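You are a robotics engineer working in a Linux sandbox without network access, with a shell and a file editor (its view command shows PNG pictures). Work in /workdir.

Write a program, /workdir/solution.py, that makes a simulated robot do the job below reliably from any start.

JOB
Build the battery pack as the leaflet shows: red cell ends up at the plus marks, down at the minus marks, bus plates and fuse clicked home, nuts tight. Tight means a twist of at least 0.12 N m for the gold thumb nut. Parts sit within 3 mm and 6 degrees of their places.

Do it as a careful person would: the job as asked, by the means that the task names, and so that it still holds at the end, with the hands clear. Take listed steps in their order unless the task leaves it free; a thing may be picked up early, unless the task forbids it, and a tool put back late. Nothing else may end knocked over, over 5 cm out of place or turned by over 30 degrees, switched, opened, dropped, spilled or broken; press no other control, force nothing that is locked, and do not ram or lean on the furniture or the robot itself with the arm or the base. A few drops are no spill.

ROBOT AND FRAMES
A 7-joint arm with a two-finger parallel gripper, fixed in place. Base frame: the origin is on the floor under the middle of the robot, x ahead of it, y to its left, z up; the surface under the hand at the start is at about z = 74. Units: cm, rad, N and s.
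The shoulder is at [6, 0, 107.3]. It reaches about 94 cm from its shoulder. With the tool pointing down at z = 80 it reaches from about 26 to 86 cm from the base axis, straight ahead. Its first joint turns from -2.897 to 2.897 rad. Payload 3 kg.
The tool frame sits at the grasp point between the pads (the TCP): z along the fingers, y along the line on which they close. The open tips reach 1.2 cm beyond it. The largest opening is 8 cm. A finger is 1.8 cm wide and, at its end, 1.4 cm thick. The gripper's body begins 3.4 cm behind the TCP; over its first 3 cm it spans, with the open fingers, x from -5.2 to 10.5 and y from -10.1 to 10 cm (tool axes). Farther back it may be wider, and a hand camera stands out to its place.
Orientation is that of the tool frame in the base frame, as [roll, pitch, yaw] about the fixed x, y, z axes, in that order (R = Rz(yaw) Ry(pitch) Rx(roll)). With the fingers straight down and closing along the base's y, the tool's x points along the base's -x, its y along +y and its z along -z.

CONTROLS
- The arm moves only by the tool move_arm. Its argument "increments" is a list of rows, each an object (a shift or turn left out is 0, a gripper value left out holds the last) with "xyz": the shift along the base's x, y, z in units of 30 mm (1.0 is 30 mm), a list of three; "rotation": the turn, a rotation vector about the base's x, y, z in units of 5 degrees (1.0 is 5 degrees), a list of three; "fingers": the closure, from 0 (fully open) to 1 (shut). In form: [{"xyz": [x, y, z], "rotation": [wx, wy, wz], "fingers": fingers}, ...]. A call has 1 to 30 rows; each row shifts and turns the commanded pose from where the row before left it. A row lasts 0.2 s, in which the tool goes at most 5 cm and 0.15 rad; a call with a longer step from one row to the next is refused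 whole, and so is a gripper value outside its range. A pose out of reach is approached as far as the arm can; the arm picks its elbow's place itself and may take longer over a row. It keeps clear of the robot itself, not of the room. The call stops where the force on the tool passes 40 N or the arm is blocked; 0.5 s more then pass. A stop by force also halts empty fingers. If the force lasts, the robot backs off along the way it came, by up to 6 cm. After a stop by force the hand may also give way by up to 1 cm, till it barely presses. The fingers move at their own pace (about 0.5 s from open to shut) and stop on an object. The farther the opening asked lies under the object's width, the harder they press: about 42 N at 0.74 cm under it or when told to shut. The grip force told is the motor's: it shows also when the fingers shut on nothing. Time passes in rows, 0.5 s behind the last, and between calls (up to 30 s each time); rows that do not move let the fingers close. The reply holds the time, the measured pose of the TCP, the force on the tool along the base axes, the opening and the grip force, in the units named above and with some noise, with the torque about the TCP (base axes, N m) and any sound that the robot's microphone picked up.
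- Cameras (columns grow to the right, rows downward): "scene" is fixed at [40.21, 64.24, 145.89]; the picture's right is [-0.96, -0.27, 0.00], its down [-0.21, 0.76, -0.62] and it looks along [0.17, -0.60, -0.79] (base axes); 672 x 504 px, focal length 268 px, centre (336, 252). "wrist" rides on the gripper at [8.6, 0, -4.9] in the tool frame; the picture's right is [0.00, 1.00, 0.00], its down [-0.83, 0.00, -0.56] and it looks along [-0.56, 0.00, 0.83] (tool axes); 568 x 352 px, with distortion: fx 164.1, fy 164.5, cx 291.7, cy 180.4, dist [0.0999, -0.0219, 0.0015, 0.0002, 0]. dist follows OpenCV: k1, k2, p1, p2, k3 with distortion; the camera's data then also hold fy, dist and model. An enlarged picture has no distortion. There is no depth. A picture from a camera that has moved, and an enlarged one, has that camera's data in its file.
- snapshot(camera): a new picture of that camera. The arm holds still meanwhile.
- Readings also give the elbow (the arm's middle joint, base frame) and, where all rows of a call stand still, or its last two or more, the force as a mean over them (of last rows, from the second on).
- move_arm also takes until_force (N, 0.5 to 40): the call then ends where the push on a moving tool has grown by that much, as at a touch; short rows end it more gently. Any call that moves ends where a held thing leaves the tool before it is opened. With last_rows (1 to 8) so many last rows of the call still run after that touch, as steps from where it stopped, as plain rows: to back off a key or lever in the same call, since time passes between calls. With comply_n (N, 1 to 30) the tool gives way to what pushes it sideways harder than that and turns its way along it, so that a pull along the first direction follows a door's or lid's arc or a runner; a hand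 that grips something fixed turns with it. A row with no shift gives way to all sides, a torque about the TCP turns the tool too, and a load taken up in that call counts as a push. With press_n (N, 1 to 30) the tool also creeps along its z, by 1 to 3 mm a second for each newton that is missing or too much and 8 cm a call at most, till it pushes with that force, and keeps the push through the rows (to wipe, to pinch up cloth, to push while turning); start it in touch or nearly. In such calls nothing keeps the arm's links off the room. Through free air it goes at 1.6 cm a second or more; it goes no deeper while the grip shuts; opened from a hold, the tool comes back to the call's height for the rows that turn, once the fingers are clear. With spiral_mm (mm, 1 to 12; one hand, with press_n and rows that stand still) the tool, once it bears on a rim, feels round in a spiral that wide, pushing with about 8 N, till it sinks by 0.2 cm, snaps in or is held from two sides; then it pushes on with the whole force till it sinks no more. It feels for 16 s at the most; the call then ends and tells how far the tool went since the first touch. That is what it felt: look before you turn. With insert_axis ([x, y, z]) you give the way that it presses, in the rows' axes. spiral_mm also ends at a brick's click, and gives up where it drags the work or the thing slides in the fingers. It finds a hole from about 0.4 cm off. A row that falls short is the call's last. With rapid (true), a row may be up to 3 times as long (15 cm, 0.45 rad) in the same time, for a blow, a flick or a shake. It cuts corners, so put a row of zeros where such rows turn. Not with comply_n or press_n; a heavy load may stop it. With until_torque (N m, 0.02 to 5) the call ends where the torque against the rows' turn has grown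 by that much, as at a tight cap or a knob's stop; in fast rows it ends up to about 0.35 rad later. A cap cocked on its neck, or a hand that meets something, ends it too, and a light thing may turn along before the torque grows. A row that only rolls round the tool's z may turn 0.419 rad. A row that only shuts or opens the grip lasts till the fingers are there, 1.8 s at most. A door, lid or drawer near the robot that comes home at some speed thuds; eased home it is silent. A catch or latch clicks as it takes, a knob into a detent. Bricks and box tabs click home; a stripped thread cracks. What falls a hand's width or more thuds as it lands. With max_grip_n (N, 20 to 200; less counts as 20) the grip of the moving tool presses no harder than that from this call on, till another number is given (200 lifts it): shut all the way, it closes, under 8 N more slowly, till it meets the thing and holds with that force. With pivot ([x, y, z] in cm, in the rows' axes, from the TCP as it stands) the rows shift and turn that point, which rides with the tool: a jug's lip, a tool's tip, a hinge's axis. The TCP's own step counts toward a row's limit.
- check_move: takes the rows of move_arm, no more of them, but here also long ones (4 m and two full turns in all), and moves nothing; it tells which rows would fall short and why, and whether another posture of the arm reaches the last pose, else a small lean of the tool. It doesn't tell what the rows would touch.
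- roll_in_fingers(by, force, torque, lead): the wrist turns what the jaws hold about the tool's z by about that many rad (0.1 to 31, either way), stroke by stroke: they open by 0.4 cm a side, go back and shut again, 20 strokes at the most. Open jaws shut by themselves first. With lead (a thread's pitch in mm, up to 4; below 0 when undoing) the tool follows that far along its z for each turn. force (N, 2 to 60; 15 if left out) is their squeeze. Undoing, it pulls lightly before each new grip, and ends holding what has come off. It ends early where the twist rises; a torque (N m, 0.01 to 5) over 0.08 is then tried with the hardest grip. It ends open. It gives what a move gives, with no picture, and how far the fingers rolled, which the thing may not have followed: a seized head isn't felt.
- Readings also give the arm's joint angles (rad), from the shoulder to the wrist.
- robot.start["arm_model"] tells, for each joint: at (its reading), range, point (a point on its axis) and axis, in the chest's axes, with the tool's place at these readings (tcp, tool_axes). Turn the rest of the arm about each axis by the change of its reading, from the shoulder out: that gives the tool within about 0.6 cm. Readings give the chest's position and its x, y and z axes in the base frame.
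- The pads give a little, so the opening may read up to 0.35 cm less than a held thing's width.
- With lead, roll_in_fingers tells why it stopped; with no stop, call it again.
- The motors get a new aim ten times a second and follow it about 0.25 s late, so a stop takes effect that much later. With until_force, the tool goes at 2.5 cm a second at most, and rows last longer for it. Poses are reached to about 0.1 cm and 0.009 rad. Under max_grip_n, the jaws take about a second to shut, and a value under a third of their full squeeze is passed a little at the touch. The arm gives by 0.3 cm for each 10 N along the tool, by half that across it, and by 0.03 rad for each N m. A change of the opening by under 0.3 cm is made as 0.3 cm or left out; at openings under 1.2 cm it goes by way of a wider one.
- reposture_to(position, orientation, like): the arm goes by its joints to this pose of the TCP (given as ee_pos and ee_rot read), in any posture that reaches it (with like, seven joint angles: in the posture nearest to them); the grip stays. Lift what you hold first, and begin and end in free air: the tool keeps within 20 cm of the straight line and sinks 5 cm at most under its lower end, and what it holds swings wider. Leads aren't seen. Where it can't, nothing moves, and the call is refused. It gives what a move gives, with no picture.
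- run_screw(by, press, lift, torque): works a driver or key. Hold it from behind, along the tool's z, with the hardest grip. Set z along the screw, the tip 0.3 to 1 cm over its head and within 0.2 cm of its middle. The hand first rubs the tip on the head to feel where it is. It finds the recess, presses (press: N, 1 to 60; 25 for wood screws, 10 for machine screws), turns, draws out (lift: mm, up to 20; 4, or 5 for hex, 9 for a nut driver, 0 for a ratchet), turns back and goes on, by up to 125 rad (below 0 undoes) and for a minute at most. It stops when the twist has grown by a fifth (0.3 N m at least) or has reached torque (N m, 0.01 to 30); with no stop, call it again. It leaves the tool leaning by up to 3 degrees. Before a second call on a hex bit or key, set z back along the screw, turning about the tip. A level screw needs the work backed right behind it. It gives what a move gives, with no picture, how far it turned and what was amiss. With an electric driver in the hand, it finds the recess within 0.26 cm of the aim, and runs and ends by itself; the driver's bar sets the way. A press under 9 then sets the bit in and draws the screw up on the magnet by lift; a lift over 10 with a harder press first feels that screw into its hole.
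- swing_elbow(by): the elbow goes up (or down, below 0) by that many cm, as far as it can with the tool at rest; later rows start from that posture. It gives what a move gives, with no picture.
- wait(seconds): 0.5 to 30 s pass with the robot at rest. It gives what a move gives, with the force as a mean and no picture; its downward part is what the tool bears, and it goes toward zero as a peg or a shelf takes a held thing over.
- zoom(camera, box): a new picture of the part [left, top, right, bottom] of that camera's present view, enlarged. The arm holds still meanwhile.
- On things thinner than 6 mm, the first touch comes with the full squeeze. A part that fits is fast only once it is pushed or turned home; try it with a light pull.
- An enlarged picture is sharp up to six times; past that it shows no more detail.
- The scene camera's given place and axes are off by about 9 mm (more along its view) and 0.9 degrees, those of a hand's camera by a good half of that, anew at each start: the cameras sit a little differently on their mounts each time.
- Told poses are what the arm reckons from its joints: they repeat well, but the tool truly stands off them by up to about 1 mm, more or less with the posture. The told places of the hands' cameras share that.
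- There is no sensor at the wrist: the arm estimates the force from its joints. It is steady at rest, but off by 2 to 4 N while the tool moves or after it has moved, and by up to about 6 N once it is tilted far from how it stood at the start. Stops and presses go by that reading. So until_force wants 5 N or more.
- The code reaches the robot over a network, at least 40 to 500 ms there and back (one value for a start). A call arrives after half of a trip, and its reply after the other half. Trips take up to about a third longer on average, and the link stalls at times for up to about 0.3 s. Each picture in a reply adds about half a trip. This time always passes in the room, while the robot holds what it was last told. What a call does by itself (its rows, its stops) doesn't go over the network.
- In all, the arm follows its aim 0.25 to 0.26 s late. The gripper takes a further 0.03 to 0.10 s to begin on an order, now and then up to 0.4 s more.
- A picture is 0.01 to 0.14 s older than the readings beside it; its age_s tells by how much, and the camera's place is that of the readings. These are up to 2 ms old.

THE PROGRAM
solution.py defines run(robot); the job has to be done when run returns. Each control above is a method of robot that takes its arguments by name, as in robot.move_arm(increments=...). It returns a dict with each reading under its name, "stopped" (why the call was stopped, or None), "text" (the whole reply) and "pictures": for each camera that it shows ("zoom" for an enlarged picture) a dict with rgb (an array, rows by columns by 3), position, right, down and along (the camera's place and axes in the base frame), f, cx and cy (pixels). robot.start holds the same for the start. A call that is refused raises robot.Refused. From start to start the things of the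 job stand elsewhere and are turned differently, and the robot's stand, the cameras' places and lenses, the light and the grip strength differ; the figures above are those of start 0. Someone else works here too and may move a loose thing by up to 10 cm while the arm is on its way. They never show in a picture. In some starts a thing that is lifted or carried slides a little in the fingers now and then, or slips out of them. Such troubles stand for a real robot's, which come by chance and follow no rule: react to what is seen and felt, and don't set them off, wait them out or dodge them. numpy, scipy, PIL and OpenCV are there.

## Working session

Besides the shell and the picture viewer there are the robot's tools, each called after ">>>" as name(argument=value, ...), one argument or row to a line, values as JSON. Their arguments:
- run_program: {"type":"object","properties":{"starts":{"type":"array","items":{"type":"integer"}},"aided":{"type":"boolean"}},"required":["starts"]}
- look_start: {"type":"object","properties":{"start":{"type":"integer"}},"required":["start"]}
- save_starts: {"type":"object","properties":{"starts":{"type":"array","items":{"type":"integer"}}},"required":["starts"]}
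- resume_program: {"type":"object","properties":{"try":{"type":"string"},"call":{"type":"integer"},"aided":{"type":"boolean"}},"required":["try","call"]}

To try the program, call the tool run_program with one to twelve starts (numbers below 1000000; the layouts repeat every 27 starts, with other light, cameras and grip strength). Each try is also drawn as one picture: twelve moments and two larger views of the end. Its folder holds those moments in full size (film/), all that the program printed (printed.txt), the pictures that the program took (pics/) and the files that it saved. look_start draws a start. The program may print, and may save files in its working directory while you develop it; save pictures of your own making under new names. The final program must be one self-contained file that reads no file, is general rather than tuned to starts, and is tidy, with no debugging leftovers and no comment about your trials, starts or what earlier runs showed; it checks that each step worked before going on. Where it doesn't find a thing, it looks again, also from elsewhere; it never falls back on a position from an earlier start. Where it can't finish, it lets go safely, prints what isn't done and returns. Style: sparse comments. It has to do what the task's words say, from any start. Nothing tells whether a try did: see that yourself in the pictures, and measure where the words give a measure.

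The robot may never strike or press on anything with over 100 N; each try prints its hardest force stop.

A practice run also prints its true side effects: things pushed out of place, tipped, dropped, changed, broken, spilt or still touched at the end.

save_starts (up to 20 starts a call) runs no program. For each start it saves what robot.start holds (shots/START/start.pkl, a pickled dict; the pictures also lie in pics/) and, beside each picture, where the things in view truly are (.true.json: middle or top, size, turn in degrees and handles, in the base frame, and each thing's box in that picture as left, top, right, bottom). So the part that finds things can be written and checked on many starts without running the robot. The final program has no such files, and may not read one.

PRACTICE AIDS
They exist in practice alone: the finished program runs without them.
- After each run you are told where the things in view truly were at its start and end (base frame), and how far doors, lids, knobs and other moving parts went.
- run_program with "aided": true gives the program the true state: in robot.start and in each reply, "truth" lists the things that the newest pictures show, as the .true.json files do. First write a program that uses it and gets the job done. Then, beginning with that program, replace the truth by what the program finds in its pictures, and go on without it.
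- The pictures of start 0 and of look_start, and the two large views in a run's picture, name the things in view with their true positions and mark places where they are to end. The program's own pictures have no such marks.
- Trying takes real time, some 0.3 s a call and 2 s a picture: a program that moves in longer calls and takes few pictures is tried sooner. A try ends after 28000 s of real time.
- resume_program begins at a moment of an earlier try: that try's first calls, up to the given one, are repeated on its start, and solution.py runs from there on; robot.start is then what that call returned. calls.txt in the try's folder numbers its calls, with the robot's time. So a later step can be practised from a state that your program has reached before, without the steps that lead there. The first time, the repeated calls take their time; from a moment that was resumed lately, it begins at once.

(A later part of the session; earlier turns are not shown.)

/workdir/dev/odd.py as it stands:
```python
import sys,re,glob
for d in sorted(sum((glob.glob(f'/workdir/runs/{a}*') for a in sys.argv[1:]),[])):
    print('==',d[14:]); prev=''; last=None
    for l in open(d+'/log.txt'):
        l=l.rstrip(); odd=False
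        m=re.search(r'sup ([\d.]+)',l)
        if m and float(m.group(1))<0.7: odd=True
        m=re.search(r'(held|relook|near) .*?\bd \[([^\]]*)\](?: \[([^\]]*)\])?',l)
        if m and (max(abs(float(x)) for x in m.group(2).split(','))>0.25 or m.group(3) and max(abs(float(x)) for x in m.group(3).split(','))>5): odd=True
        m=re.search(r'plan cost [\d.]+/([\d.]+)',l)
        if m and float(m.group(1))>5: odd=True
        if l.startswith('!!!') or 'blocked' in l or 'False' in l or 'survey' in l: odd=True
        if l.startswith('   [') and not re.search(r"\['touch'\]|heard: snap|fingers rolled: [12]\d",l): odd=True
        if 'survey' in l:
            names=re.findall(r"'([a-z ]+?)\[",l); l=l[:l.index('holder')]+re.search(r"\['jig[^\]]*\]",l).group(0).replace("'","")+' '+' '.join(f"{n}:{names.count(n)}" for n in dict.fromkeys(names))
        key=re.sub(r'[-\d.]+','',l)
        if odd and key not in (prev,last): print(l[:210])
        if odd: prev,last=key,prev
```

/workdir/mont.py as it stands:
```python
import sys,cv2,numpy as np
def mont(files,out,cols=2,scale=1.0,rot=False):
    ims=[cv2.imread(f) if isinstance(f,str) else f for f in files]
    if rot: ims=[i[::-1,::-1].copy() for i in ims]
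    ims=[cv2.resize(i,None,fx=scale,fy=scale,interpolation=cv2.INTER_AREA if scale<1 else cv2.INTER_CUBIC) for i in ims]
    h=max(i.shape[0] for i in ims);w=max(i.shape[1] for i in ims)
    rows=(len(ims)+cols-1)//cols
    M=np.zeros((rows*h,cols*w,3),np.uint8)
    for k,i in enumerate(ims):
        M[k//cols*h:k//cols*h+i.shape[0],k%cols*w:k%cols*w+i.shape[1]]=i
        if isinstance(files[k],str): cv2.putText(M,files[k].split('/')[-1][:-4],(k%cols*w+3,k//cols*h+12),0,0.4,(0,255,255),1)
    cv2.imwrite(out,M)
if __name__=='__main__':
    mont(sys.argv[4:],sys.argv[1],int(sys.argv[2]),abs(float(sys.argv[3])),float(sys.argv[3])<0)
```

>>> run_program(
  starts=[8,6,10,13,29,30],
)

```text
start 8: the program ran to its end; ended at 1631 s after 976 calls; force stops 0; side effects: none; picture: runs/017_start8/film.png
truly, at the start (base frame, cm): lithium cell middle [62.3, 26.3, 77.5], turned -49.0 degrees; lithium cell middle [73.6, 17.0, 75.4], turned -152.0 degrees; lithium cell middle [73.3, 28.5, 77.9], turned 90.0 degrees; lithium cell middle [68.5, 23.7, 77.9], turned 90.0 degrees; lithium cell middle [83.7, 36.5, 77.5], turned 93.0 degrees; lithium cell middle [77.5, 17.2, 75.0], turned 0.0 degrees; lithium cell middle [78.1, 28.5, 77.9], turned 90.0 degrees; lithium cell middle [82.9, 23.7, 77.9], turned 90.0 degrees; grey cell spacer middle [64.6, -18.0, 75.0], turned -64.0 degrees; blue pack lid middle [76.0, -14.5, 75.7], turned -96.0 degrees; copper bus plate middle [84.1, 14.4, 74.6], turned -60.0 degrees; copper bus plate middle [87.1, 2.1, 74.6], turned -96.0 degrees; gold thumb nut middle [80.4, 2.7, 74.6], turned -59.0 degrees; gold thumb nut middle [87.3, -3.6, 74.6], turned 118.0 degrees; orange fuse middle [84.3, -16.6, 74.4], turned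 -9.0 degrees
truly, at the end (base frame, cm): lithium cell middle [69.7, 10.7, 78.4], turned -96.0 degrees; lithium cell middle [69.7, 5.6, 78.4], turned -102.0 degrees; lithium cell middle [69.7, 3.2, 78.4], turned 34.0 degrees; lithium cell middle [69.7, 8.2, 78.4], turned 112.0 degrees; grey cell spacer middle [70.9, 7.0, 81.6], turned 90.0 degrees; blue pack lid middle [70.9, 7.0, 83.5], turned -90.0 degrees; gold thumb nut middle [70.9, 13.1, 84.1], turned 173.0 degrees; gold thumb nut middle [70.9, 0.7, 84.1], turned 123.0 degrees; orange fuse middle [70.9, 8.0, 85.3], turned 90.0 degrees; cell holder middle [70.9, 6.9, 79.4], turned -90.0 degrees; battery pack leaflet middle [103.8, 6.6, 87.3], turned -84.0 degrees
[235] the cell is not between the fingers
[781] bus plate 1: it does not go home
[970] bus plate 2: it does not go home
[1031] bus plate 2: it does not go home
[1526] fuse: can't make out the fuse in the fingers
[1631] The pack is built.

start 6: the program ran to its end; ended at 1891 s after 1042 calls; force stops 0; side effects: none; picture: runs/017_start6/film.png
truly, at the start (base frame, cm): lithium cell middle [20.3, 64.7, 77.5], turned 2.0 degrees; lithium cell middle [37.1, 62.4, 77.5], turned 92.0 degrees; lithium cell middle [31.7, 72.0, 77.9], turned 135.0 degrees; lithium cell middle [31.7, 65.2, 77.9], turned 135.0 degrees; lithium cell middle [38.5, 78.8, 77.9], turned 135.0 degrees; lithium cell middle [37.9, 68.6, 77.9], turned -78.0 degrees; lithium cell middle [35.1, 75.4, 77.9], turned 135.0 degrees; lithium cell middle [41.9, 75.4, 77.9], turned 135.0 degrees; grey cell spacer middle [46.0, 36.8, 75.0], turned -159.0 degrees; blue pack lid middle [34.2, 52.3, 75.7], turned -20.0 degrees; copper bus plate middle [48.4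, 69.8, 74.6], turned 19.0 degrees; copper bus plate middle [56.2, 62.0, 74.6], turned 139.0 degrees; gold thumb nut middle [50.1, 61.1, 74.6], turned 70.0 degrees; gold thumb nut middle [56.4, 43.8, 74.6], turned 64.0 degrees; orange fuse middle [54.7, 55.6, 74.4], turned 127.0 degrees
truly, at the end (base frame, cm): lithium cell middle [45.2, 53.4, 78.4], turned -28.0 degrees; lithium cell middle [41.7, 56.9, 78.4], turned -100.0 degrees; lithium cell middle [47.0, 51.7, 78.4], turned 169.0 degrees; lithium cell middle [43.4, 55.2, 78.4], turned 170.0 degrees; grey cell spacer middle [45.2, 55.2, 81.6], turned -45.0 degrees; blue pack lid middle [45.2, 55.2, 83.5], turned -45.0 degrees; gold thumb nut middle [49.6, 50.8, 84.1], turned 68.0 degrees; gold thumb nut middle [40.8, 59.5, 84.1], turned 30.0 degrees; orange fuse middle [44.4, 55.9, 85.3], turned 135.0 degrees; cell holder middle [45.2, 55.2, 79.4], turned -45.0 degrees; battery pack leaflet middle [64.0, 83.0, 87.3], turned -41.0 degrees
[656] bus plate 1: it does not go home
[718] bus plate 1: it does not go home
[780] bus plate 1: it does not go home
[842] bus plate 1: it does not go home
[905] bus plate 1: it does not go home
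[967] bus plate 1: it does not go home
[1029] bus plate 1: it does not go home
[1091] bus plate 1: it does not go home
[1259] bus plate 2: it does not go home
[1321] bus plate 2: it does not go home
[1891] The pack is built.

start 10: the program ran to its end; ended at 1243 s after 649 calls; force stops 0; side effects: none; picture: runs/017_start10/film.png
truly, at the start (base frame, cm): lithium cell middle [21.3, 61.1, 77.5], turned 36.0 degrees; lithium cell middle [35.1, 61.5, 77.9], turned 135.0 degrees; lithium cell middle [31.7, 64.9, 77.9], turned 135.0 degrees; lithium cell middle [31.7, 58.1, 77.9], turned 135.0 degrees; lithium cell middle [27.4, 70.2, 77.5], turned -15.0 degrees; lithium cell middle [38.5, 64.9, 77.9], turned 135.0 degrees; lithium cell middle [35.1, 68.3, 77.9], turned 135.0 degrees; lithium cell middle [41.9, 68.3, 77.9], turned 135.0 degrees; grey cell spacer middle [50.7, 24.7, 75.0], turned -48.0 degrees; blue pack lid middle [60.7, 32.9, 75.7], turned 102.0 degrees; copper bus plate middle [44.8, 62.0, 74.6], turned 129.0 degrees; copper bus plate middle [50.1, 57.1, 74.6], turned 40.0 degrees; gold thumb nut middle [56.4, 46.1, 74.6], turned 15.0 degrees; gold thumb nut middle [63.5, 43.7, 74.6], turned 131.0 degrees; orange fuse middle [68.5, 42.1, 74.6], turned -94.0 degrees
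truly, at the end (base frame, cm): lithium cell middle [45.3, 46.3, 78.4], turned -78.0 degrees; lithium cell middle [41.7, 49.7, 78.4], turned 102.0 degrees; lithium cell middle [47.0, 44.5, 78.4], turned 160.0 degrees; lithium cell middle [43.5, 48.0, 78.4], turned 124.0 degrees; grey cell spacer middle [45.2, 48.0, 81.6], turned -45.0 degrees; blue pack lid middle [45.3, 48.0, 83.5], turned -45.0 degrees; gold thumb nut middle [40.8, 52.4, 84.1], turned -120.0 degrees; gold thumb nut middle [49.6, 43.7, 84.1], turned 131.0 degrees; orange fuse middle [44.5, 48.7, 85.3], turned -45.0 degrees; cell holder middle [45.2, 48.0, 79.4], turned -45.0 degrees; battery pack leaflet middle [70.3, 67.8, 87.3], turned -41.0 degrees
[463] spacer: the spacer is no longer where it was seen
[1242] The pack is built.

start 13: the program ran to its end; ended at 2259 s after 1101 calls; force stops 0; side effects: none; picture: runs/017_start13/film.png
truly, at the start (base frame, cm): lithium cell middle [23.3, 57.5, 75.0], turned -45.0 degrees; lithium cell middle [35.1, 61.5, 77.9], turned 135.0 degrees; lithium cell middle [31.7, 64.9, 77.9], turned 135.0 degrees; lithium cell middle [31.7, 58.1, 77.9], turned 135.0 degrees; lithium cell middle [43.3, 77.7, 77.5], turned 76.0 degrees; lithium cell middle [38.5, 64.9, 77.9], turned 135.0 degrees; lithium cell middle [35.1, 68.3, 77.9], turned 135.0 degrees; lithium cell middle [41.9, 68.3, 77.9], turned 135.0 degrees; grey cell spacer middle [51.0, 27.1, 75.0], turned -7.0 degrees; blue pack lid middle [63.1, 38.6, 75.7], turned -41.0 degrees; copper bus plate middle [44.4, 61.2, 74.6], turned -166.0 degrees; copper bus plate middle [53.2, 58.2, 74.6], turned -143.0 degrees; gold thumb nut middle [55.7, 46.6, 74.6], turned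 -46.0 degrees; gold thumb nut middle [60.8, 53.3, 74.6], turned -140.0 degrees; orange fuse middle [62.9, 48.1, 74.4], turned -96.0 degrees
truly, at the end (base frame, cm): lithium cell middle [45.4, 46.3, 78.4], turned -120.0 degrees; lithium cell middle [41.8, 49.9, 78.4], turned 105.0 degrees; lithium cell middle [47.1, 44.5, 78.4], turned 165.0 degrees; lithium cell middle [43.6, 48.1, 78.4], turned 112.0 degrees; grey cell spacer middle [45.4, 48.1, 81.6], turned 135.0 degrees; blue pack lid middle [45.3, 48.1, 83.5], turned -45.0 degrees; gold thumb nut middle [41.0, 52.5, 84.1], turned 129.0 degrees; gold thumb nut middle [49.7, 43.7, 84.1], turned -166.0 degrees; orange fuse middle [44.6, 48.8, 85.3], turned -45.0 degrees; cell holder middle [45.3, 48.1, 79.4], turned -45.0 degrees; battery pack leaflet middle [72.8, 64.7, 87.3], turned -51.0 degrees
[715] bus plate 1: it does not go home
[785] bus plate 1: it does not go home
[854] bus plate 1: it does not go home
[924] bus plate 1: it does not go home
[994] bus plate 1: it does not go home
[1063] bus plate 1: it does not go home
[1133] bus plate 1: it does not go home
[1202] bus plate 1: it does not go home
[1428] bus plate 2: it does not go home
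[1497] bus plate 2: it does not go home
[1567] bus plate 2: it does not go home
[1637] bus plate 2: it does not go home
[2259] The pack is built.

start 29: the program ran to its end; ended at 1278 s after 632 calls; force stops 0; side effects: none; picture: runs/017_start29/film.png
truly, at the start (base frame, cm): lithium cell middle [44.0, 25.9, 77.5], turned -97.0 degrees; lithium cell middle [58.3, 18.7, 77.9], turned 90.0 degrees; lithium cell middle [58.3, 23.5, 77.9], turned 90.0 degrees; lithium cell middle [53.5, 18.7, 77.9], turned 90.0 degrees; lithium cell middle [74.2, 31.9, 77.5], turned 153.0 degrees; lithium cell middle [63.1, 18.7, 77.9], turned 90.0 degrees; lithium cell middle [63.1, 23.5, 77.9], turned 90.0 degrees; lithium cell middle [67.9, 18.7, 77.9], turned 90.0 degrees; grey cell spacer middle [53.0, -18.1, 75.0], turned 39.0 degrees; blue pack lid middle [44.9, 7.9, 75.7], turned 67.0 degrees; copper bus plate middle [70.4, 9.8, 74.6], turned 149.0 degrees; copper bus plate middle [66.3, 2.0, 74.6], turned 168.0 degrees; gold thumb nut middle [63.0, -8.6, 74.6], turned -92.0 degrees; gold thumb nut middle [69.7, -7.5, 74.6], turned -156.0 degrees; orange fuse middle [67.4, -23.1, 74.4], turned 66.0 degrees; black lead plug middle [50.6, 56.3, 74.5], turned -90.0 degrees
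truly, at the end (base frame, cm): lithium cell middle [54.7, 0.7, 78.4], turned 120.0 degrees; lithium cell middle [54.7, 5.7, 78.4], turned 56.0 degrees; lithium cell middle [54.7, -1.8, 78.4], turned 103.0 degrees; lithium cell middle [54.7, 3.2, 78.4], turned 76.0 degrees; grey cell spacer middle [55.9, 2.0, 81.6], turned 90.0 degrees; blue pack lid middle [55.9, 1.9, 83.5], turned -90.0 degrees; gold thumb nut middle [55.9, 8.2, 84.1], turned -94.0 degrees; gold thumb nut middle [56.0, -4.2, 84.1], turned -178.0 degrees; orange fuse middle [55.9, 3.0, 85.3], turned -90.0 degrees; cell holder middle [56.0, 2.0, 79.4], turned -90.0 degrees; battery pack leaflet middle [88.2, 3.8, 87.3], turned -98.0 degrees
[260] red-up cell at (1.25, -1.25): something is in the way of the cell
[1278] The pack is built.

start 30: the program ran to its end; ended at 1183 s after 656 calls; force stops 0; side effects: none; picture: runs/017_start30/film.png
truly, at the start (base frame, cm): lithium cell middle [14.1, 54.3, 77.5], turned 97.0 degrees; lithium cell middle [32.6, 41.4, 77.5], turned 122.0 degrees; lithium cell middle [24.6, 64.9, 77.9], turned 135.0 degrees; lithium cell middle [24.6, 58.1, 77.9], turned 135.0 degrees; lithium cell middle [13.3, 69.0, 77.5], turned 101.0 degrees; lithium cell middle [31.4, 64.9, 77.9], turned 135.0 degrees; lithium cell middle [28.0, 68.3, 77.9], turned 135.0 degrees; lithium cell middle [34.8, 68.3, 77.9], turned 135.0 degrees; grey cell spacer middle [39.1, 18.7, 75.0], turned -119.0 degrees; blue pack lid middle [56.9, 36.2, 75.7], turned -32.0 degrees; copper bus plate middle [39.0, 63.1, 74.6], turned 43.0 degrees; copper bus plate middle [44.2, 58.3, 74.6], turned -75.0 degrees; gold thumb nut middle [46.3, 50.9, 74.6], turned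 129.0 degrees; gold thumb nut middle [51.0, 53.1, 74.6], turned 61.0 degrees; orange fuse middle [56.6, 48.1, 74.4], turned -125.0 degrees; cell holder middle [38.2, 48.1, 79.4], turned -45.0 degrees
truly, at the end (base frame, cm): lithium cell middle [38.2, 46.3, 78.4], turned 40.0 degrees; lithium cell middle [34.7, 49.8, 78.4], turned 101.0 degrees; lithium cell middle [40.0, 44.5, 78.4], turned 146.0 degrees; lithium cell middle [36.5, 48.1, 78.4], turned 136.0 degrees; grey cell spacer middle [38.2, 48.0, 81.6], turned 135.0 degrees; blue pack lid middle [38.3, 48.0, 83.5], turned -45.0 degrees; gold thumb nut middle [33.9, 52.5, 84.1], turned 3.0 degrees; gold thumb nut middle [42.6, 43.6, 84.1], turned 26.0 degrees; orange fuse middle [37.5, 48.7, 85.3], turned -45.0 degrees; cell holder middle [38.2, 48.1, 79.4], turned -46.0 degrees; battery pack leaflet middle [54.1, 74.5, 87.3], turned -35.0 degrees
[568] bus plate 1: it does not go home
[1182] The pack is built.
```

```bash
cd /workdir; sed -n '/slot 9 /,/\[725\]/p' runs/017_start6/log.txt | cut -c1-230 | head -42; echo; sed -n '/slot 9 /,/slot 11/p' runs/017_start30/log.txt | grep -v "pack d" | cut -c1-230 | head -48
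```

```text
[557] slot 9 bus plate 1 [0.5, 0.6, 0.5, 1.7, -0.3, 0.9, 0.4] t 556.7
[563] relook d052 bus plate [56.23, 62.09, 74.06] yaw 49.3 tilt 0.0 d [0.01, 0.06, 0.0] sup 0.92 col 1.17
[563] plan cost 1.2/2.4 w 1.48 open 2.8 [56.2, 62.1, 75.9] turn 178 lean 20 -> [43.5, 57.1, 83.8] turn 78 lean 20
[571] near d053 bus plate [56.23, 62.03, 74.06] yaw 49.5 tilt 0.0 d [-0.0, -0.06, 0.0] sup 0.94 col 1.00
[575] held d054 d [-0.01, -0.03, -0.09] [-0.0, 0.4, 0.0] sup 0.96
[581] held d055 d [-0.06, -0.02, -0.02] [0.0, 0.3, -0.0] sup 0.92
   [589] z 83.94 w 1.44 F [-0.4, -0.7, 1.8] ['touch']
[589] in 0.23
[592] pressed 0.14
[603] pack d [0.01, -0.0, 0.0] 0.26 sup 0.87
[603] part d056 [-0.04, 0.01, 0.27] sup 0.96 tilt 1.1 True
[615] pressed home 0.1
[622] pack d [0.01, -0.01, 0.0] 0.07 sup 0.86
[622] part d057 [-0.05, 0.01, 0.27] sup 0.99 tilt 0.6 True
[634] pressed home 0.12
[642] pack d [-0.01, 0.04, 0.0] -0.03 sup 0.87
[642] part d058 [-0.07, 0.01, 0.3] sup 0.93 tilt 1.0 True
[654] pressed home 0.1
!!! bus plate 1: it does not go home
[664] pack d [-0.02, 0.01, 0.0] -0.29 sup 0.85
[664] part d059 [-0.08, -0.0, 0.24] sup 0.98 tilt 0.5 True
[676] pressed home 0.11
[684] pack d [0.01, -0.03, 0.0] 0.22 sup 0.86
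[684] part d060 [-0.05, 0.02, 0.28] sup 0.96 tilt 1.1 True
[696] pressed home 0.1
[704] pack d [-0.02, 0.01, 0.0] 0.07 sup 0.87
[704] part d061 [-0.04, 0.01, 0.32] sup 0.96 tilt 1.3 True
[716] pressed home 0.12
!!! bus plate 1: it does not go home
[726] pack d [0.04, -0.01, 0.0] -0.04 sup 0.89
[726] part d062 [-0.05, 0.0, 0.32] sup 0.93 tilt 1.1 True
[738] pressed home 0.11
[746] pack d [-0.02, 0.01, 0.0] -0.02 sup 0.87
[746] part d063 [-0.05, 0.0, 0.32] sup 0.93 tilt 1.1 True
[758] pressed home 0.1
[766] pack d [-0.01, 0.01, 0.0] 0.01 sup 0.88
[766] part d064 [-0.04, 0.0, 0.31] sup 0.95 tilt 1.1 True
[778] pressed home 0.12
!!! bus plate 1: it does not go home
[789] pack d [0.0, -0.01, 0.0] 0.01 sup 0.87
[789] part d065 [-0.08, 0.0, 0.31] sup 0.98 tilt 1.1 True
[801] pressed home 0.13

[474] slot 9 bus plate 1 [1.0, 0.2, -0.1, 2.2, 0.0, 0.7, 0.2] t 473.9
[482] relook d047 bus plate [44.21, 58.27, 74.01] yaw 14.4 tilt 0.0 d [0.02, 0.05, 0.0] sup 0.88 col 1.13
[482] plan cost 0.6/1.3 w 1.48 open 2.8 [44.2, 58.3, 75.6] turn 138 lean -0 -> [36.4, 49.8, 83.5] turn -13 lean -0
[486] near d048 bus plate [44.19, 58.27, 74.01] yaw 14.4 tilt 0.0 d [-0.02, 0.01, 0.0] sup 0.83 col 1.00
[491] held d049 d [0.07, 0.06, -0.11] [-0.0, -1.8, 0.0] sup 0.85
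[499] held d050 d [0.02, -0.09, -0.06] [0.0, 0.6, -0.0] sup 0.78
   [504] z 83.61 w 1.44 F [-0.1, -0.4, 0.5] ['touch']
[504] in 0.26
[506] pressed 0.21
[514] part d051 [-0.01, -0.04, 0.17] sup 0.91 tilt 0.6 True
[526] pressed home 0.1
[534] part d052 [-0.0, -0.02, 0.22] sup 0.95 tilt 0.9 True
[546] pressed home 0.1
   [548] z 86.49 w 0.0 F [-0.7, 0.2, -0.2] ['heard: snap']
[554] part d053 [-0.01, -0.01, 0.08] sup 0.94 tilt 0.1 True
[566] pressed home 0.02
!!! bus plate 1: it does not go home
[577] part d054 [-0.01, -0.01, 0.07] sup 0.92 tilt 0.3 True
[577] slot 10 bus plate 2 [1.2, 0.2, -0.2, 2.2, 0.1, 0.7, 0.1] t 576.6
[613] survey d055 holder [38.2, 48.13, 74.01] yaw -44.8 tilt 0.0 mount [0.34, 0.41, 0.62] ['jig', 'tray', 'fuse stand', 'leaflet'] ['lid[56.9, 36.1, 75.7]t0', 'bus plate[39.0, 63.0, 74.6]t0', 'fuse[56.6, 48.0, 74.4]t90', 'nut[51.0
[627] relook d056 bus plate [39.07, 63.07, 74.01] yaw 42.8 tilt 0.0 d [0.03, 0.09, 0.0] sup 0.91 col 1.20
[627] plan cost 0.5/1.1 w 1.48 open 2.8 [39.1, 63.1, 75.6] turn -20 lean -0 -> [40.0, 46.4, 83.5] turn -9 lean -0
[631] near d057 bus plate [39.1, 63.1, 74.01] yaw 42.7 tilt 0.0 d [0.03, 0.04, 0.0] sup 0.85 col 1.00
[636] held d058 d [-0.0, -0.01, -0.05] [0.0, -0.3, -0.0] sup 0.86
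[640] held d059 d [0.01, -0.02, 0.04] [-0.0, 0.5, 0.0] sup 0.82
   [644] z 83.63 w 1.44 F [0.3, 0.4, 0.2] ['touch']
[644] in 0.12
[646] pressed 0.08
[655] part d060 [-0.0, -0.04, 0.21] sup 0.97 tilt 0.6 True
   [666] z 84.32 w 0.0 F [-4.2, -2.2, 17.7] ['heard: snap']
[666] pressed home 0.02
[674] part d061 [-0.02, -0.01, 0.06] sup 0.98 tilt 0.3 True
[674] slot 11 lid [1.1, 0.2, -0.1, 2.2, 0.0, 0.8, 0.2] t 674.4
```

```bash
cd /workdir; for r in runs/016_start* runs/017_start*; do echo "== $r"; sed -n '/slot 9 /,/slot 11/p' $r/log.txt | grep -E "plan|pressed|snap| part |blocked| in |slot" | sed -E 's/^\[[0-9]+\] //; s/plan cost.*-> \[[^]]*\]/plan/; s/slot [0-9]+ bus plate ([12]).*/\n  P\1:/; s/slot 11.*//; s/part d[0-9]+ \[([^]]*)\].*/(\1)/; s/ +\[[0-9]+\] z ([0-9.]+) w ([0-9.]+) F \[.*, ([-0-9.]+)\].*snap.*/SNAP w\2 F\3/; s/pressed home/ph/' | tr '\n' ' ' | sed 's/P2:/\nP2:/' | sed -E 's/( ph [0-9.]+ \([^)]*\)){3,}/ ph.../g' | cut -c1-420; echo; done; grep -c . runs/017_start6/calls.txt; awk '$2>583 && $2<616' runs/017_start6/calls.txt | cut -c1-260
```

```text
== runs/016_start0
   P1: plan turn 74 lean 10 blocked 0.35    [962] z 83.86 w 1.43 F [-0.4, 2.7, 0.8] ['the tool went since the first touch: [-0.07, -0.2, 0.01]', 'stopped in row 3: it sank and bears again, or is held from two sides; the commanded pose is now the measured one'] in 0.3 SNAP w1.43 F25.9 pressed 0.16 (-0.05, -0.02, 0.1)    
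P2: plan turn -10 lean -0 in 0.26 SNAP w1.43 F18.6 pressed 0.1 (-0.02, 0.01, 0.06)  

== runs/016_start5
   P1: plan turn -8 lean -10 blocked 0.64    [568] z 83.82 w 1.46 F [0.9, 2.3, 1.3] ['the tool went since the first touch: [0.17, -0.18, 0.02]', 'stopped in row 3: it sank and bears again, or is held from two sides; the commanded pose is now the measured one'] in 0.18 SNAP w1.46 F15.9 pressed 0.02 (-0.03, -0.04, 0.1)    
P2: plan turn -3 lean -0 in 0.12 pressed 0.08 (-0.04, -0.03, 0.16) SNAP w0.0 F17.0 ph 0.03 (-0.02, -0.01, 0.05)  

== runs/016_start8

== runs/016_start9
   P1: plan turn 72 lean -0 in 0.2 pressed 0.16 (-0.02, -0.0, 0.24) SNAP w0.0 F17.9 ph 0.01 (-0.03, -0.0, 0.12)    
P2: plan turn -14 lean -0 in 0.21 pressed 0.18 (-0.06, -0.09, 0.26) ph 0.11 (-0.07, -0.08, 0.24) SNAP w0.0 F17.8 ph 0.01 (-0.02, -0.02, 0.08)  

== runs/017_start10
   P1: plan turn -8 lean -0 in 0.23 pressed 0.2 (-0.01, -0.01, 0.16) SNAP w0.0 F18.0 ph 0.04 (-0.01, 0.0, 0.12)    
P2: plan turn -3 lean -0 blocked 0.66 in 0.15 SNAP w1.42 F21.7 pressed 0.06 (-0.05, -0.04, 0.13)  

== runs/017_start13
   P1: plan turn 82 lean 20 in 0.16 pressed 0.11 (0.0, -0.0, 0.19) ph... SNAP w0.0 F17.2 ph 0.02 (-0.03, -0.01, 0.05)    
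P2: plan turn -4 lean -0 in 0.22 pressed 0.18 (-0.01, -0.01, 0.22) ph...  

== runs/017_start29
   P1: plan turn -5 lean -0 in 0.12 pressed 0.11 (-0.1, 0.03, 0.24) SNAP w0.0 F20.4 ph 0.03 (-0.01, 0.03, 0.05)    
P2: plan turn 1 lean -0 in 0.21 pressed 0.16 (-0.04, 0.03, 0.18) SNAP w0.0 F21.6 ph 0.02 (-0.04, 0.01, 0.07)  

== runs/017_start30
   P1: plan turn -13 lean -0 in 0.26 pressed 0.21 (-0.01, -0.04, 0.17) ph 0.1 (-0.0, -0.02, 0.22) ph 0.1 SNAP w0.0 F-0.2 (-0.01, -0.01, 0.08) ph 0.02 (-0.01, -0.01, 0.07)    
P2: plan turn -9 lean -0 in 0.12 pressed 0.08 (-0.0, -0.04, 0.21) SNAP w0.0 F17.7 ph 0.02 (-0.02, -0.01, 0.06)  

== runs/017_start6
   P1: plan turn 78 lean 20 in 0.23 pressed 0.14 (-0.04, 0.01, 0.27) ph...    
P2: plan turn 82 lean -20 in 0.14 pressed 0.1 (-0.05, -0.08, 0.2) ph... SNAP w0.0 F13.2 ph 0.0 (-0.02, -0.06, 0.08)  

== runs/017_start8
   P1: plan turn -8 lean 10 in 0.12 pressed 0.09 (-0.08, -0.02, 0.18) ph...    
P2: plan turn -4 lean 20 in 0.25 pressed 0.18 (-0.11, -0.02, 0.22) ph...  

1042
417 583.5 s move_arm
418 584.4 s move_arm
419 585.2 s move_arm
420 586.0 s move_arm
421 586.8 s move_arm
422 587.6 s move_arm
423 589.4 s move_arm
424 591.8 s move_arm
425 592.6 s move_arm
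426 594.5 s move_arm
427 596.3 s move_arm
428 597.5 s move_arm
429 597.6 s check_move
430 602.6 s move_arm
431 602.7 s zoom
432 603.0 s check_move
433 608.0 s move_arm
434 609.2 s move_arm
435 610.6 s move_arm
436 614.6 s move_arm
```

```bash
cd /workdir; sed -i "s/if l.startswith('!!!') or/if 'bus plate' in l and 'go home' in l: continue\n        if l.startswith('!!!') or/; s/heard: snap|fingers/reposture|heard: snap|fingers/" dev/odd.py; python3 dev/odd.py 017 | grep -v "survey d.*plate:[012] " | sed -E "s/'the tool went since the first touch: (\[[^]]*\])'.*/went \1/; s/, fuse stand//; s/ yaw [-0-9.]+//" | cut -c1-170; for r in runs/017*; do sed -n '/slot 14 /,$p' $r/log.txt | grep -E "snap|pressed| in " | cut -c1-70 | tr '\n' ' '; echo; done
```

```text
== 017_start10
[135] held d004 d [-0.0, -0.04, -0.03] [0.0, -0.2, -0.0] sup 0.61
[457] near d043 spacer [51.07, 24.36, 73.98] tilt 0.0 d [0.36, -0.29, 0.0] sup 0.14 col 0.00
[463] relook d044 spacer [50.01, 25.59, 73.98] tilt 0.0 d [-0.7, 0.94, 0.0] sup 0.27 col 0.00
!!! spacer: the spacer is no longer where it was seen
[660] blocked 0.66
   [678] z 83.6 w 1.42 F [-1.1, -1.9, 10.1] [went [0.02, 0.24, 0.01]
   [730] z 83.85 w 5.21 F [3.2, 2.6, -0.1] [went [-0.29, -0.07, 0.01]
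[735] held d066 d [0.0, -0.02, 0.53] [-0.2, -0.1, -0.1] sup 0.88
[746] blocked 1.28
   [749] z 83.85 w 5.21 F [-0.6, 2.3, 0.6] [went [0.03, -0.01, -1.17]
   [813] z 85.39 w 1.54 F [3.6, -0.4, 8.5] [went [0.04, 0.13, -0.08]
[1159] relook d079 fuse [69.0, 42.06, 74.42] tilt 90.0 d [-0.01, 0.09, 0.0] sup 0.69 col 1.21
[1159] plan cost 4.2/9.0 w 3.3 open 4.6 [68.6, 42.1, 75.3] turn 53 lean -0 -> [27.7, 44.0, 75.3] turn -19 lean -0
[1164] near d080 fuse [69.02, 42.1, 74.42] tilt 90.0 d [0.02, 0.04, 0.0] sup 0.52 col 1.00
[1169] held d081 d [0.11, -0.03, -0.36] [-0.0, -4.6, 0.0] sup 0.67
[1198] plan cost 3.5/6.1 w 2.86 open 4.2 [26.8, 44.9, 75.8] turn 71 lean 52 -> [45.5, 49.6, 86.6] turn 173 lean -38
!!! The pack is built.
== 017_start13
[134] near d003 cell [23.36, 57.44, 75.06] tilt 90.0 d [0.02, 0.02, 0.0] sup 0.58 col 1.00
[313] plan cost 2.5/5.5 w 2.08 open 3.4 [43.3, 77.7, 80.9] turn 176 lean 30 -> [45.4, 46.3, 81.8] turn -5 lean 30
[528] held d043 d [0.01, -0.03, -0.01] [-0.0, 0.3, 0.0] sup 0.68
[1692] survey d100 [jig, tray, leaflet] lid:1 fuse:1 nut:2
   [1966] z 85.42 w 2.64 F [-3.9, -1.7, 0.5] ['fingers rolled: 5.393', 'strokes: 4', 'stopped: the twist at the wrist rose to the torque asked for']
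[2180] near d117 fuse [63.31, 47.9, 74.46] tilt 90.0 d [0.0, -0.06, 0.0] sup 0.57 col 1.00
[2192] held d119 d [-0.0, 0.01, 0.08] [-0.0, -0.3, -0.0] sup 0.63
[2207] plan cost 3.5/6.1 w 2.86 open 4.2 [62.5, 22.5, 75.8] turn 115 lean 52 -> [45.6, 49.7, 86.6] turn 173 lean -38
[2215] near d121 fuse [63.7, 21.4, 74.46] tilt 90.0 d [-0.02, 0.03, 0.0] sup 0.65 col 1.00
!!! The pack is built.
== 017_start29
[247] held d019 d [-0.02, 0.12, 1.81] [-0.0, 4.9, -0.0] sup 0.67
!!! red-up cell at (1.25, -1.25): something is in the way of the cell
[278] part d022 [-0.09, -0.13, -0.0] sup 0.36 tilt 1.8 False
[660] near d063 bus plate [70.47, 9.77, 74.06] tilt 0.0 d [0.02, -0.03, 0.0] sup 0.69 col 1.00
[744] blocked 2.65
   [752] z 85.08 w 5.76 F [0.3, 2.8, 0.6] [went [0.03, -0.27, 0.05]
   [976] z 85.24 w 2.56 F [-0.6, 0.3, 0.8] ['fingers rolled: 6.318', 'strokes: 9']
   [1023] z 85.28 w 2.56 F [0.4, -1.4, 1.3] ['fingers rolled: 7.278', 'strokes: 5', 'stopped: the twist at the wrist rose to the torque asked for']
[1224] plan cost 3.1/6.0 w 2.86 open 4.2 [68.7, -23.6, 75.6] turn -4 lean 30 -> [57.1, 3.0, 87.1] turn 176 lean -60
[1230] near d084 fuse [67.16, -22.89, 74.5] tilt 90.0 d [0.05, -0.0, 0.0] sup 0.60 col 1.00
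!!! The pack is built.
== 017_start30
[407] held d039 d [0.06, 0.05, -0.02] [-0.0, 1.6, 0.0] sup 0.63
   [908] z 85.2 w 2.7 F [-0.2, 0.1, 1.5] ['fingers rolled: 2.496', 'strokes: 3', 'stopped: the twist at the wrist rose to the torque asked for']
[1111] near d078 fuse [56.93, 47.91, 74.45] tilt 90.0 d [0.02, 0.0, 0.0] sup 0.67 col 1.00
[1122] held d080 d [-0.0, 0.05, -0.03] [0.0, -0.3, 0.0] sup 0.67
!!! The pack is built.
== 017_start6
[403] plan cost 1.4/5.9 w 2.08 open 3.4 [41.9, 75.5, 81.4] turn 10 lean -29 -> [43.5, 55.3, 83.7] turn 55 lean -29
[1330] pack d [0.04, 0.02, 0.0] -0.11 sup 0.68
[1366] survey d094 [jig, tray, leaflet] lid:1 fuse:1 nut:2
[1397] blocked 2.61
   [1403] z 83.6 w 5.22 F [0.5, -0.4, -1.8] [went [-0.03, -0.13, -1.3]
   [1598] z 85.07 w 2.58 F [1.2, -1.2, -1.8] ['fingers rolled: 3.892', 'strokes: 4', 'stopped: the twist at the wrist rose to the torque asked for']
[1796] plan cost 2.5/6.9 w 2.86 open 4.2 [55.5, 56.2, 75.5] turn 169 lean -10 -> [43.7, 35.1, 75.5] turn 92 lean -10
[1801] near d111 fuse [54.33, 55.29, 74.5] tilt 90.0 d [-0.06, -0.07, 0.0] sup 0.64 col 1.00
[1813] held d113 d [-0.31, -0.0, 0.17] [-0.0, -0.8, -0.0] sup 0.93
[1836] relook d114 fuse [43.09, 35.8, 74.5] tilt 90.0 d [0.3, -0.21, 0.0] sup 0.82 col 1.14
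[1836] plan cost 3.6/7.3 w 2.86 open 4.2 [44.3, 34.6, 75.8] turn -86 lean 52 -> [43.6, 54.9, 86.6] turn -11 lean -38
[1842] near d115 fuse [43.13, 35.79, 74.5] tilt 90.0 d [0.04, -0.01, 0.0] sup 0.69 col 1.00
[1862] blocked 1.26
   [1866] z 87.33 w 2.82 F [-0.2, 1.1, 0.9] [went [-0.04, 0.08, -0.61]
!!! The pack is built.
== 017_start8
[216] plan cost 4.4/6.1 w 2.08 open 3.4 [55.4, 0.8, 75.7] turn -1 lean -29 -> [55.8, 0.2, 77.5] turn -60 lean 61
[222] near d015 cell [55.51, 0.76, 75.04] tilt 90.0 d [0.06, -0.0, 0.0] sup 0.54 col 0.00
!!! the cell is not between the fingers
[297] plan cost 4.8/7.3 w 2.08 open 3.4 [53.5, 0.7, 75.7] turn -1 lean -29 -> [52.7, -8.2, 79.4] turn 70 lean 61
[302] near d020 cell [55.51, 0.76, 75.06] tilt 90.1 d [0.08, 0.01, 0.0] sup 0.61 col 1.00
[307] held d021 d [0.28, -0.05, -0.22] [-0.0, -0.2, -0.0] sup 0.99
[540] plan cost 1.1/5.4 w 2.08 open 3.4 [82.9, 23.6, 81.3] turn 13 lean -20 -> [69.7, 8.2, 83.6] turn 46 lean -20
[1094] survey d091 [jig, tray, leaflet] lid:1 fuse:1 nut:2
[1505] plan cost 4.3/8.3 w 2.86 open 4.5 [84.1, -17.6, 75.5] turn 108 lean 20 -> [61.9, -14.0, 75.5] turn -76 lean 20
[1516] held d109 d [0.69, -0.21, -0.62] [-0.0, 7.5, 0.0] sup 0.37
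!!! fuse: can't make out the fuse in the fingers
[1573] survey d111 [jig, tray, leaflet] fuse:1
[1580] plan cost 2.2/8.3 w 2.86 open 4.2 [62.0, -13.8, 75.6] turn 97 lean 40 -> [69.7, 7.9, 87.0] turn -7 lean -50
[1586] near d113 fuse [61.8, -15.51, 74.44] tilt 90.0 d [0.01, 0.02, 0.0] sup 0.69 col 1.00
[1590] held d114 d [0.03, -0.02, -0.1] [0.0, -2.5, -0.0] sup 0.66
[1604] blocked 1.24
   [1610] z 86.96 w 2.86 F [-0.6, 0.0, 1.4] [went [0.27, 0.0, -0.75]
!!! The pack is built.
[1225] in 0.64    [1228] z 86.59 w 2.82 F [0.3, 0.1, 14.6] ['heard: snap'] [1228] pressed 0.07 
[2240] in 0.73    [2244] z 86.62 w 2.84 F [-3.8, -4.1, 13.9] ['heard: snap'] [2244] pressed 0.05 
[1250] in 0.64    [1273] z 88.19 w 0.0 F [-4.1, -1.6, 22.8] ['heard: snap'] [1273] pressed home -0.02 
[1156] in 0.68    [1178] z 88.14 w 0.0 F [-2.2, -2.7, 17.7] ['heard: snap'] [1178] pressed home -0.02 
   [1866] z 87.33 w 2.82 F [-0.2, 1.1, 0.9] ['the tool went since the  [1866] in 0.66 [1869] pressed 0.43    [1886] z 88.18 w 0.0 F [0.3, -1.0, 11.1] ['heard: snap'] [1886] pressed home -0.03 
!!! fuse: can't make out the fuse in the fingers    [1610] z 86.96 w 2.86 F [-0.6, 0.0, 1.4] ['the tool went since the  [1610] in 0.49    [1626] z 88.12 w 0.0 F [-4.1, -1.4, 18.3] ['heard: snap'] [1626] pressed home -0.03 
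```

```bash
cd /workdir; sed -n '/slot 11 /,/slot 13/p' runs/017_start10/log.txt | cut -c1-200; sed -n '/slot 3 /,/survey/p' runs/017_start29/log.txt | cut -c1-200; python3 mont.py /tmp/m.png 3 1 runs/017_start29/d019* runs/017_start8/d109* runs/017_start8/d015* runs/017_start10/d066* runs/017_start10/d080* runs/017_start10/d081*
```

```text
[690] slot 11 lid [0.5, 0.4, 0.4, 2.0, -0.2, 0.8, 0.2] t 690.2
[696] relook d062 lid [60.74, 32.8, 73.98] yaw 102.3 tilt 0.0 d [0.0, 0.02, 0.0] sup 0.98 col 1.03
[696] plan cost 0.1/1.0 w 5.27 open 6.6 [60.7, 32.8, 75.6] turn 71 lean -0 -> [45.4, 48.1, 83.4] turn -96 lean -0
[701] near d063 lid [60.75, 32.79, 73.98] yaw 102.3 tilt 0.0 d [0.01, -0.01, 0.0] sup 0.93 col 1.00
[708] held d064 d [0.01, -0.02, -0.04] [0.0, 0.1, 0.0] sup 0.94
[716] held d065 d [-0.14, 0.0, -0.05] [0.2, -0.1, 0.0] sup 0.88
   [723] z 83.85 w 5.21 F [1.5, 1.4, 0.7] ['touch']
[723] blocked 0.53
   [730] z 83.85 w 5.21 F [3.2, 2.6, -0.1] ['the tool went since the first touch: [-0.29, -0.07, 0.01]', 'stopped in row 3: it sank and bears again, or is held from two sides; the commanded pose is no
[735] held d066 d [0.0, -0.02, 0.53] [-0.2, -0.1, -0.1] sup 0.88
[737] held d067 d [-0.0, 0.01, -0.01] [0.0, -0.0, 0.0] sup 0.83
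   [746] z 85.11 w 5.21 F [-2.4, 1.2, 1.5] ['touch']
[746] blocked 1.28
   [749] z 83.85 w 5.21 F [-0.6, 2.3, 0.6] ['the tool went since the first touch: [0.03, -0.01, -1.17]', 'stopped in row 3: it sank and bears again, or is held from two sides; the commanded pose is no
[749] in 0.02
[758] pack d [-0.03, -0.07, 0.0] 0.41 sup 0.76
[758] part d068 [-0.01, -0.04, 0.08] sup 0.94 tilt 0.4 True
[758] slot 12 nut 1 [0.6, 0.4, 0.3, 2.0, -0.1, 0.8, 0.2] t 758.5
[769] relook d069 nut [56.38, 45.93, 73.98] yaw 0.0 tilt 0.0 d [-0.07, -0.03, 0.0] sup 0.92 col 1.24
[769] plan cost 0.8/1.7 w 1.64 open 2.9 [56.4, 45.9, 75.5] turn 138 lean -10 -> [40.9, 52.4, 85.5] turn 19 lean -10
[775] near d070 nut [56.32, 45.95, 73.98] yaw 0.0 tilt 0.0 d [-0.06, 0.03, 0.0] sup 0.76 col 1.00
[780] held d071 d [-0.04, 0.1, -0.17] [0.0, -0.6, -0.0] sup 0.78
[787] held d072 d [0.01, -0.13, 0.06] [0.0, 0.2, -0.0] sup 0.76
   [795] z 85.97 w 1.57 F [1.7, 2.7, 0.7] ['touch']
[795] blocked 0.97
   [813] z 85.39 w 1.54 F [3.6, -0.4, 8.5] ['the tool went since the first touch: [0.04, 0.13, -0.08]']
[813] in 0.39
   [892] z 85.33 w 2.72 F [0.8, 1.7, 0.2] ['fingers rolled: 20.944', 'strokes: 8']
   [967] z 85.09 w 2.66 F [2.0, 1.6, -0.1] ['fingers rolled: 17.366', 'strokes: 8', 'stopped: the twist at the wrist rose to the torque asked for']
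[967] tight 0.34
[974] pack d [0.09, -0.06, 0.0] -1.1 sup 0.89
[974] part d073 [-0.06, -0.01, 0.06] sup 0.90 tilt 3.4 True
[974] slot 13 nut 2 [0.8, 0.3, 0.1, 2.0, -0.0, 0.8, 0.1] t 974.2
[231] slot 3 red-up cell at (1.25, -1.25) [0.4, 0.0, -0.3, 2.4, 0.0, 0.7, 0.0] t 230.7
[237] relook d017 cell [74.22, 31.99, 77.56] yaw 0.0 tilt 0.0 d [-0.0, 0.05, 0.0] sup 0.97 col 0.87
[237] plan cost 0.0/2.1 w 2.08 open 3.4 [74.2, 32.0, 79.8] turn 35 lean -0 -> [54.8, 0.9, 80.7] turn 13 lean -0
[242] near d018 cell [74.21, 32.0, 77.56] yaw 0.0 tilt 0.0 d [-0.0, 0.0, 0.0] sup 0.90 col 1.00
[247] held d019 d [-0.02, 0.12, 1.81] [-0.0, 4.9, -0.0] sup 0.67
[253] held d020 d [0.53, 0.02, -0.1] [-0.0, 5.8, -0.0] sup 0.57
[256] held d021 d [-0.03, -0.01, -0.07] [-0.0, -2.6, 0.0] sup 0.63
   [258] z 89.27 w 2.0 F [0.1, -0.5, 1.1] ['touch']
   [260] z 89.24 w 2.0 F [0.7, -0.8, 1.6] ['touch']
!!! red-up cell at (1.25, -1.25): something is in the way of the cell
   [269] z 81.49 w 2.0 F [0.6, 0.1, 2.0] ['touch']
[278] pack d [0.02, 0.03, 0.0] 0.02 sup 0.92
[278] part d022 [-0.09, -0.13, -0.0] sup 0.36 tilt 1.8 False
[283] pack d [-0.04, -0.0, 0.0] 0.1 sup 0.94
[283] part d023 [0.02, -0.11, -0.0] sup 0.56 tilt 1.8 False
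[288] pack d [0.04, -0.04, 0.0] -0.07 sup 0.97
[288] part d024 [0.12, -0.19, -0.01] sup 0.49 tilt 3.6 False
[328] survey d025 holder [56.08, 2.08, 74.06] yaw -90.5 tilt 0.0 mount [0.15, 0.2, -0.03] ['jig', 'tray', 'fuse stand', 'leaflet', 'leaflet'] ['cell[53.5, 18.7, 78.0]t180', 'cell[67.9, 18.7, 78.0]t180
```

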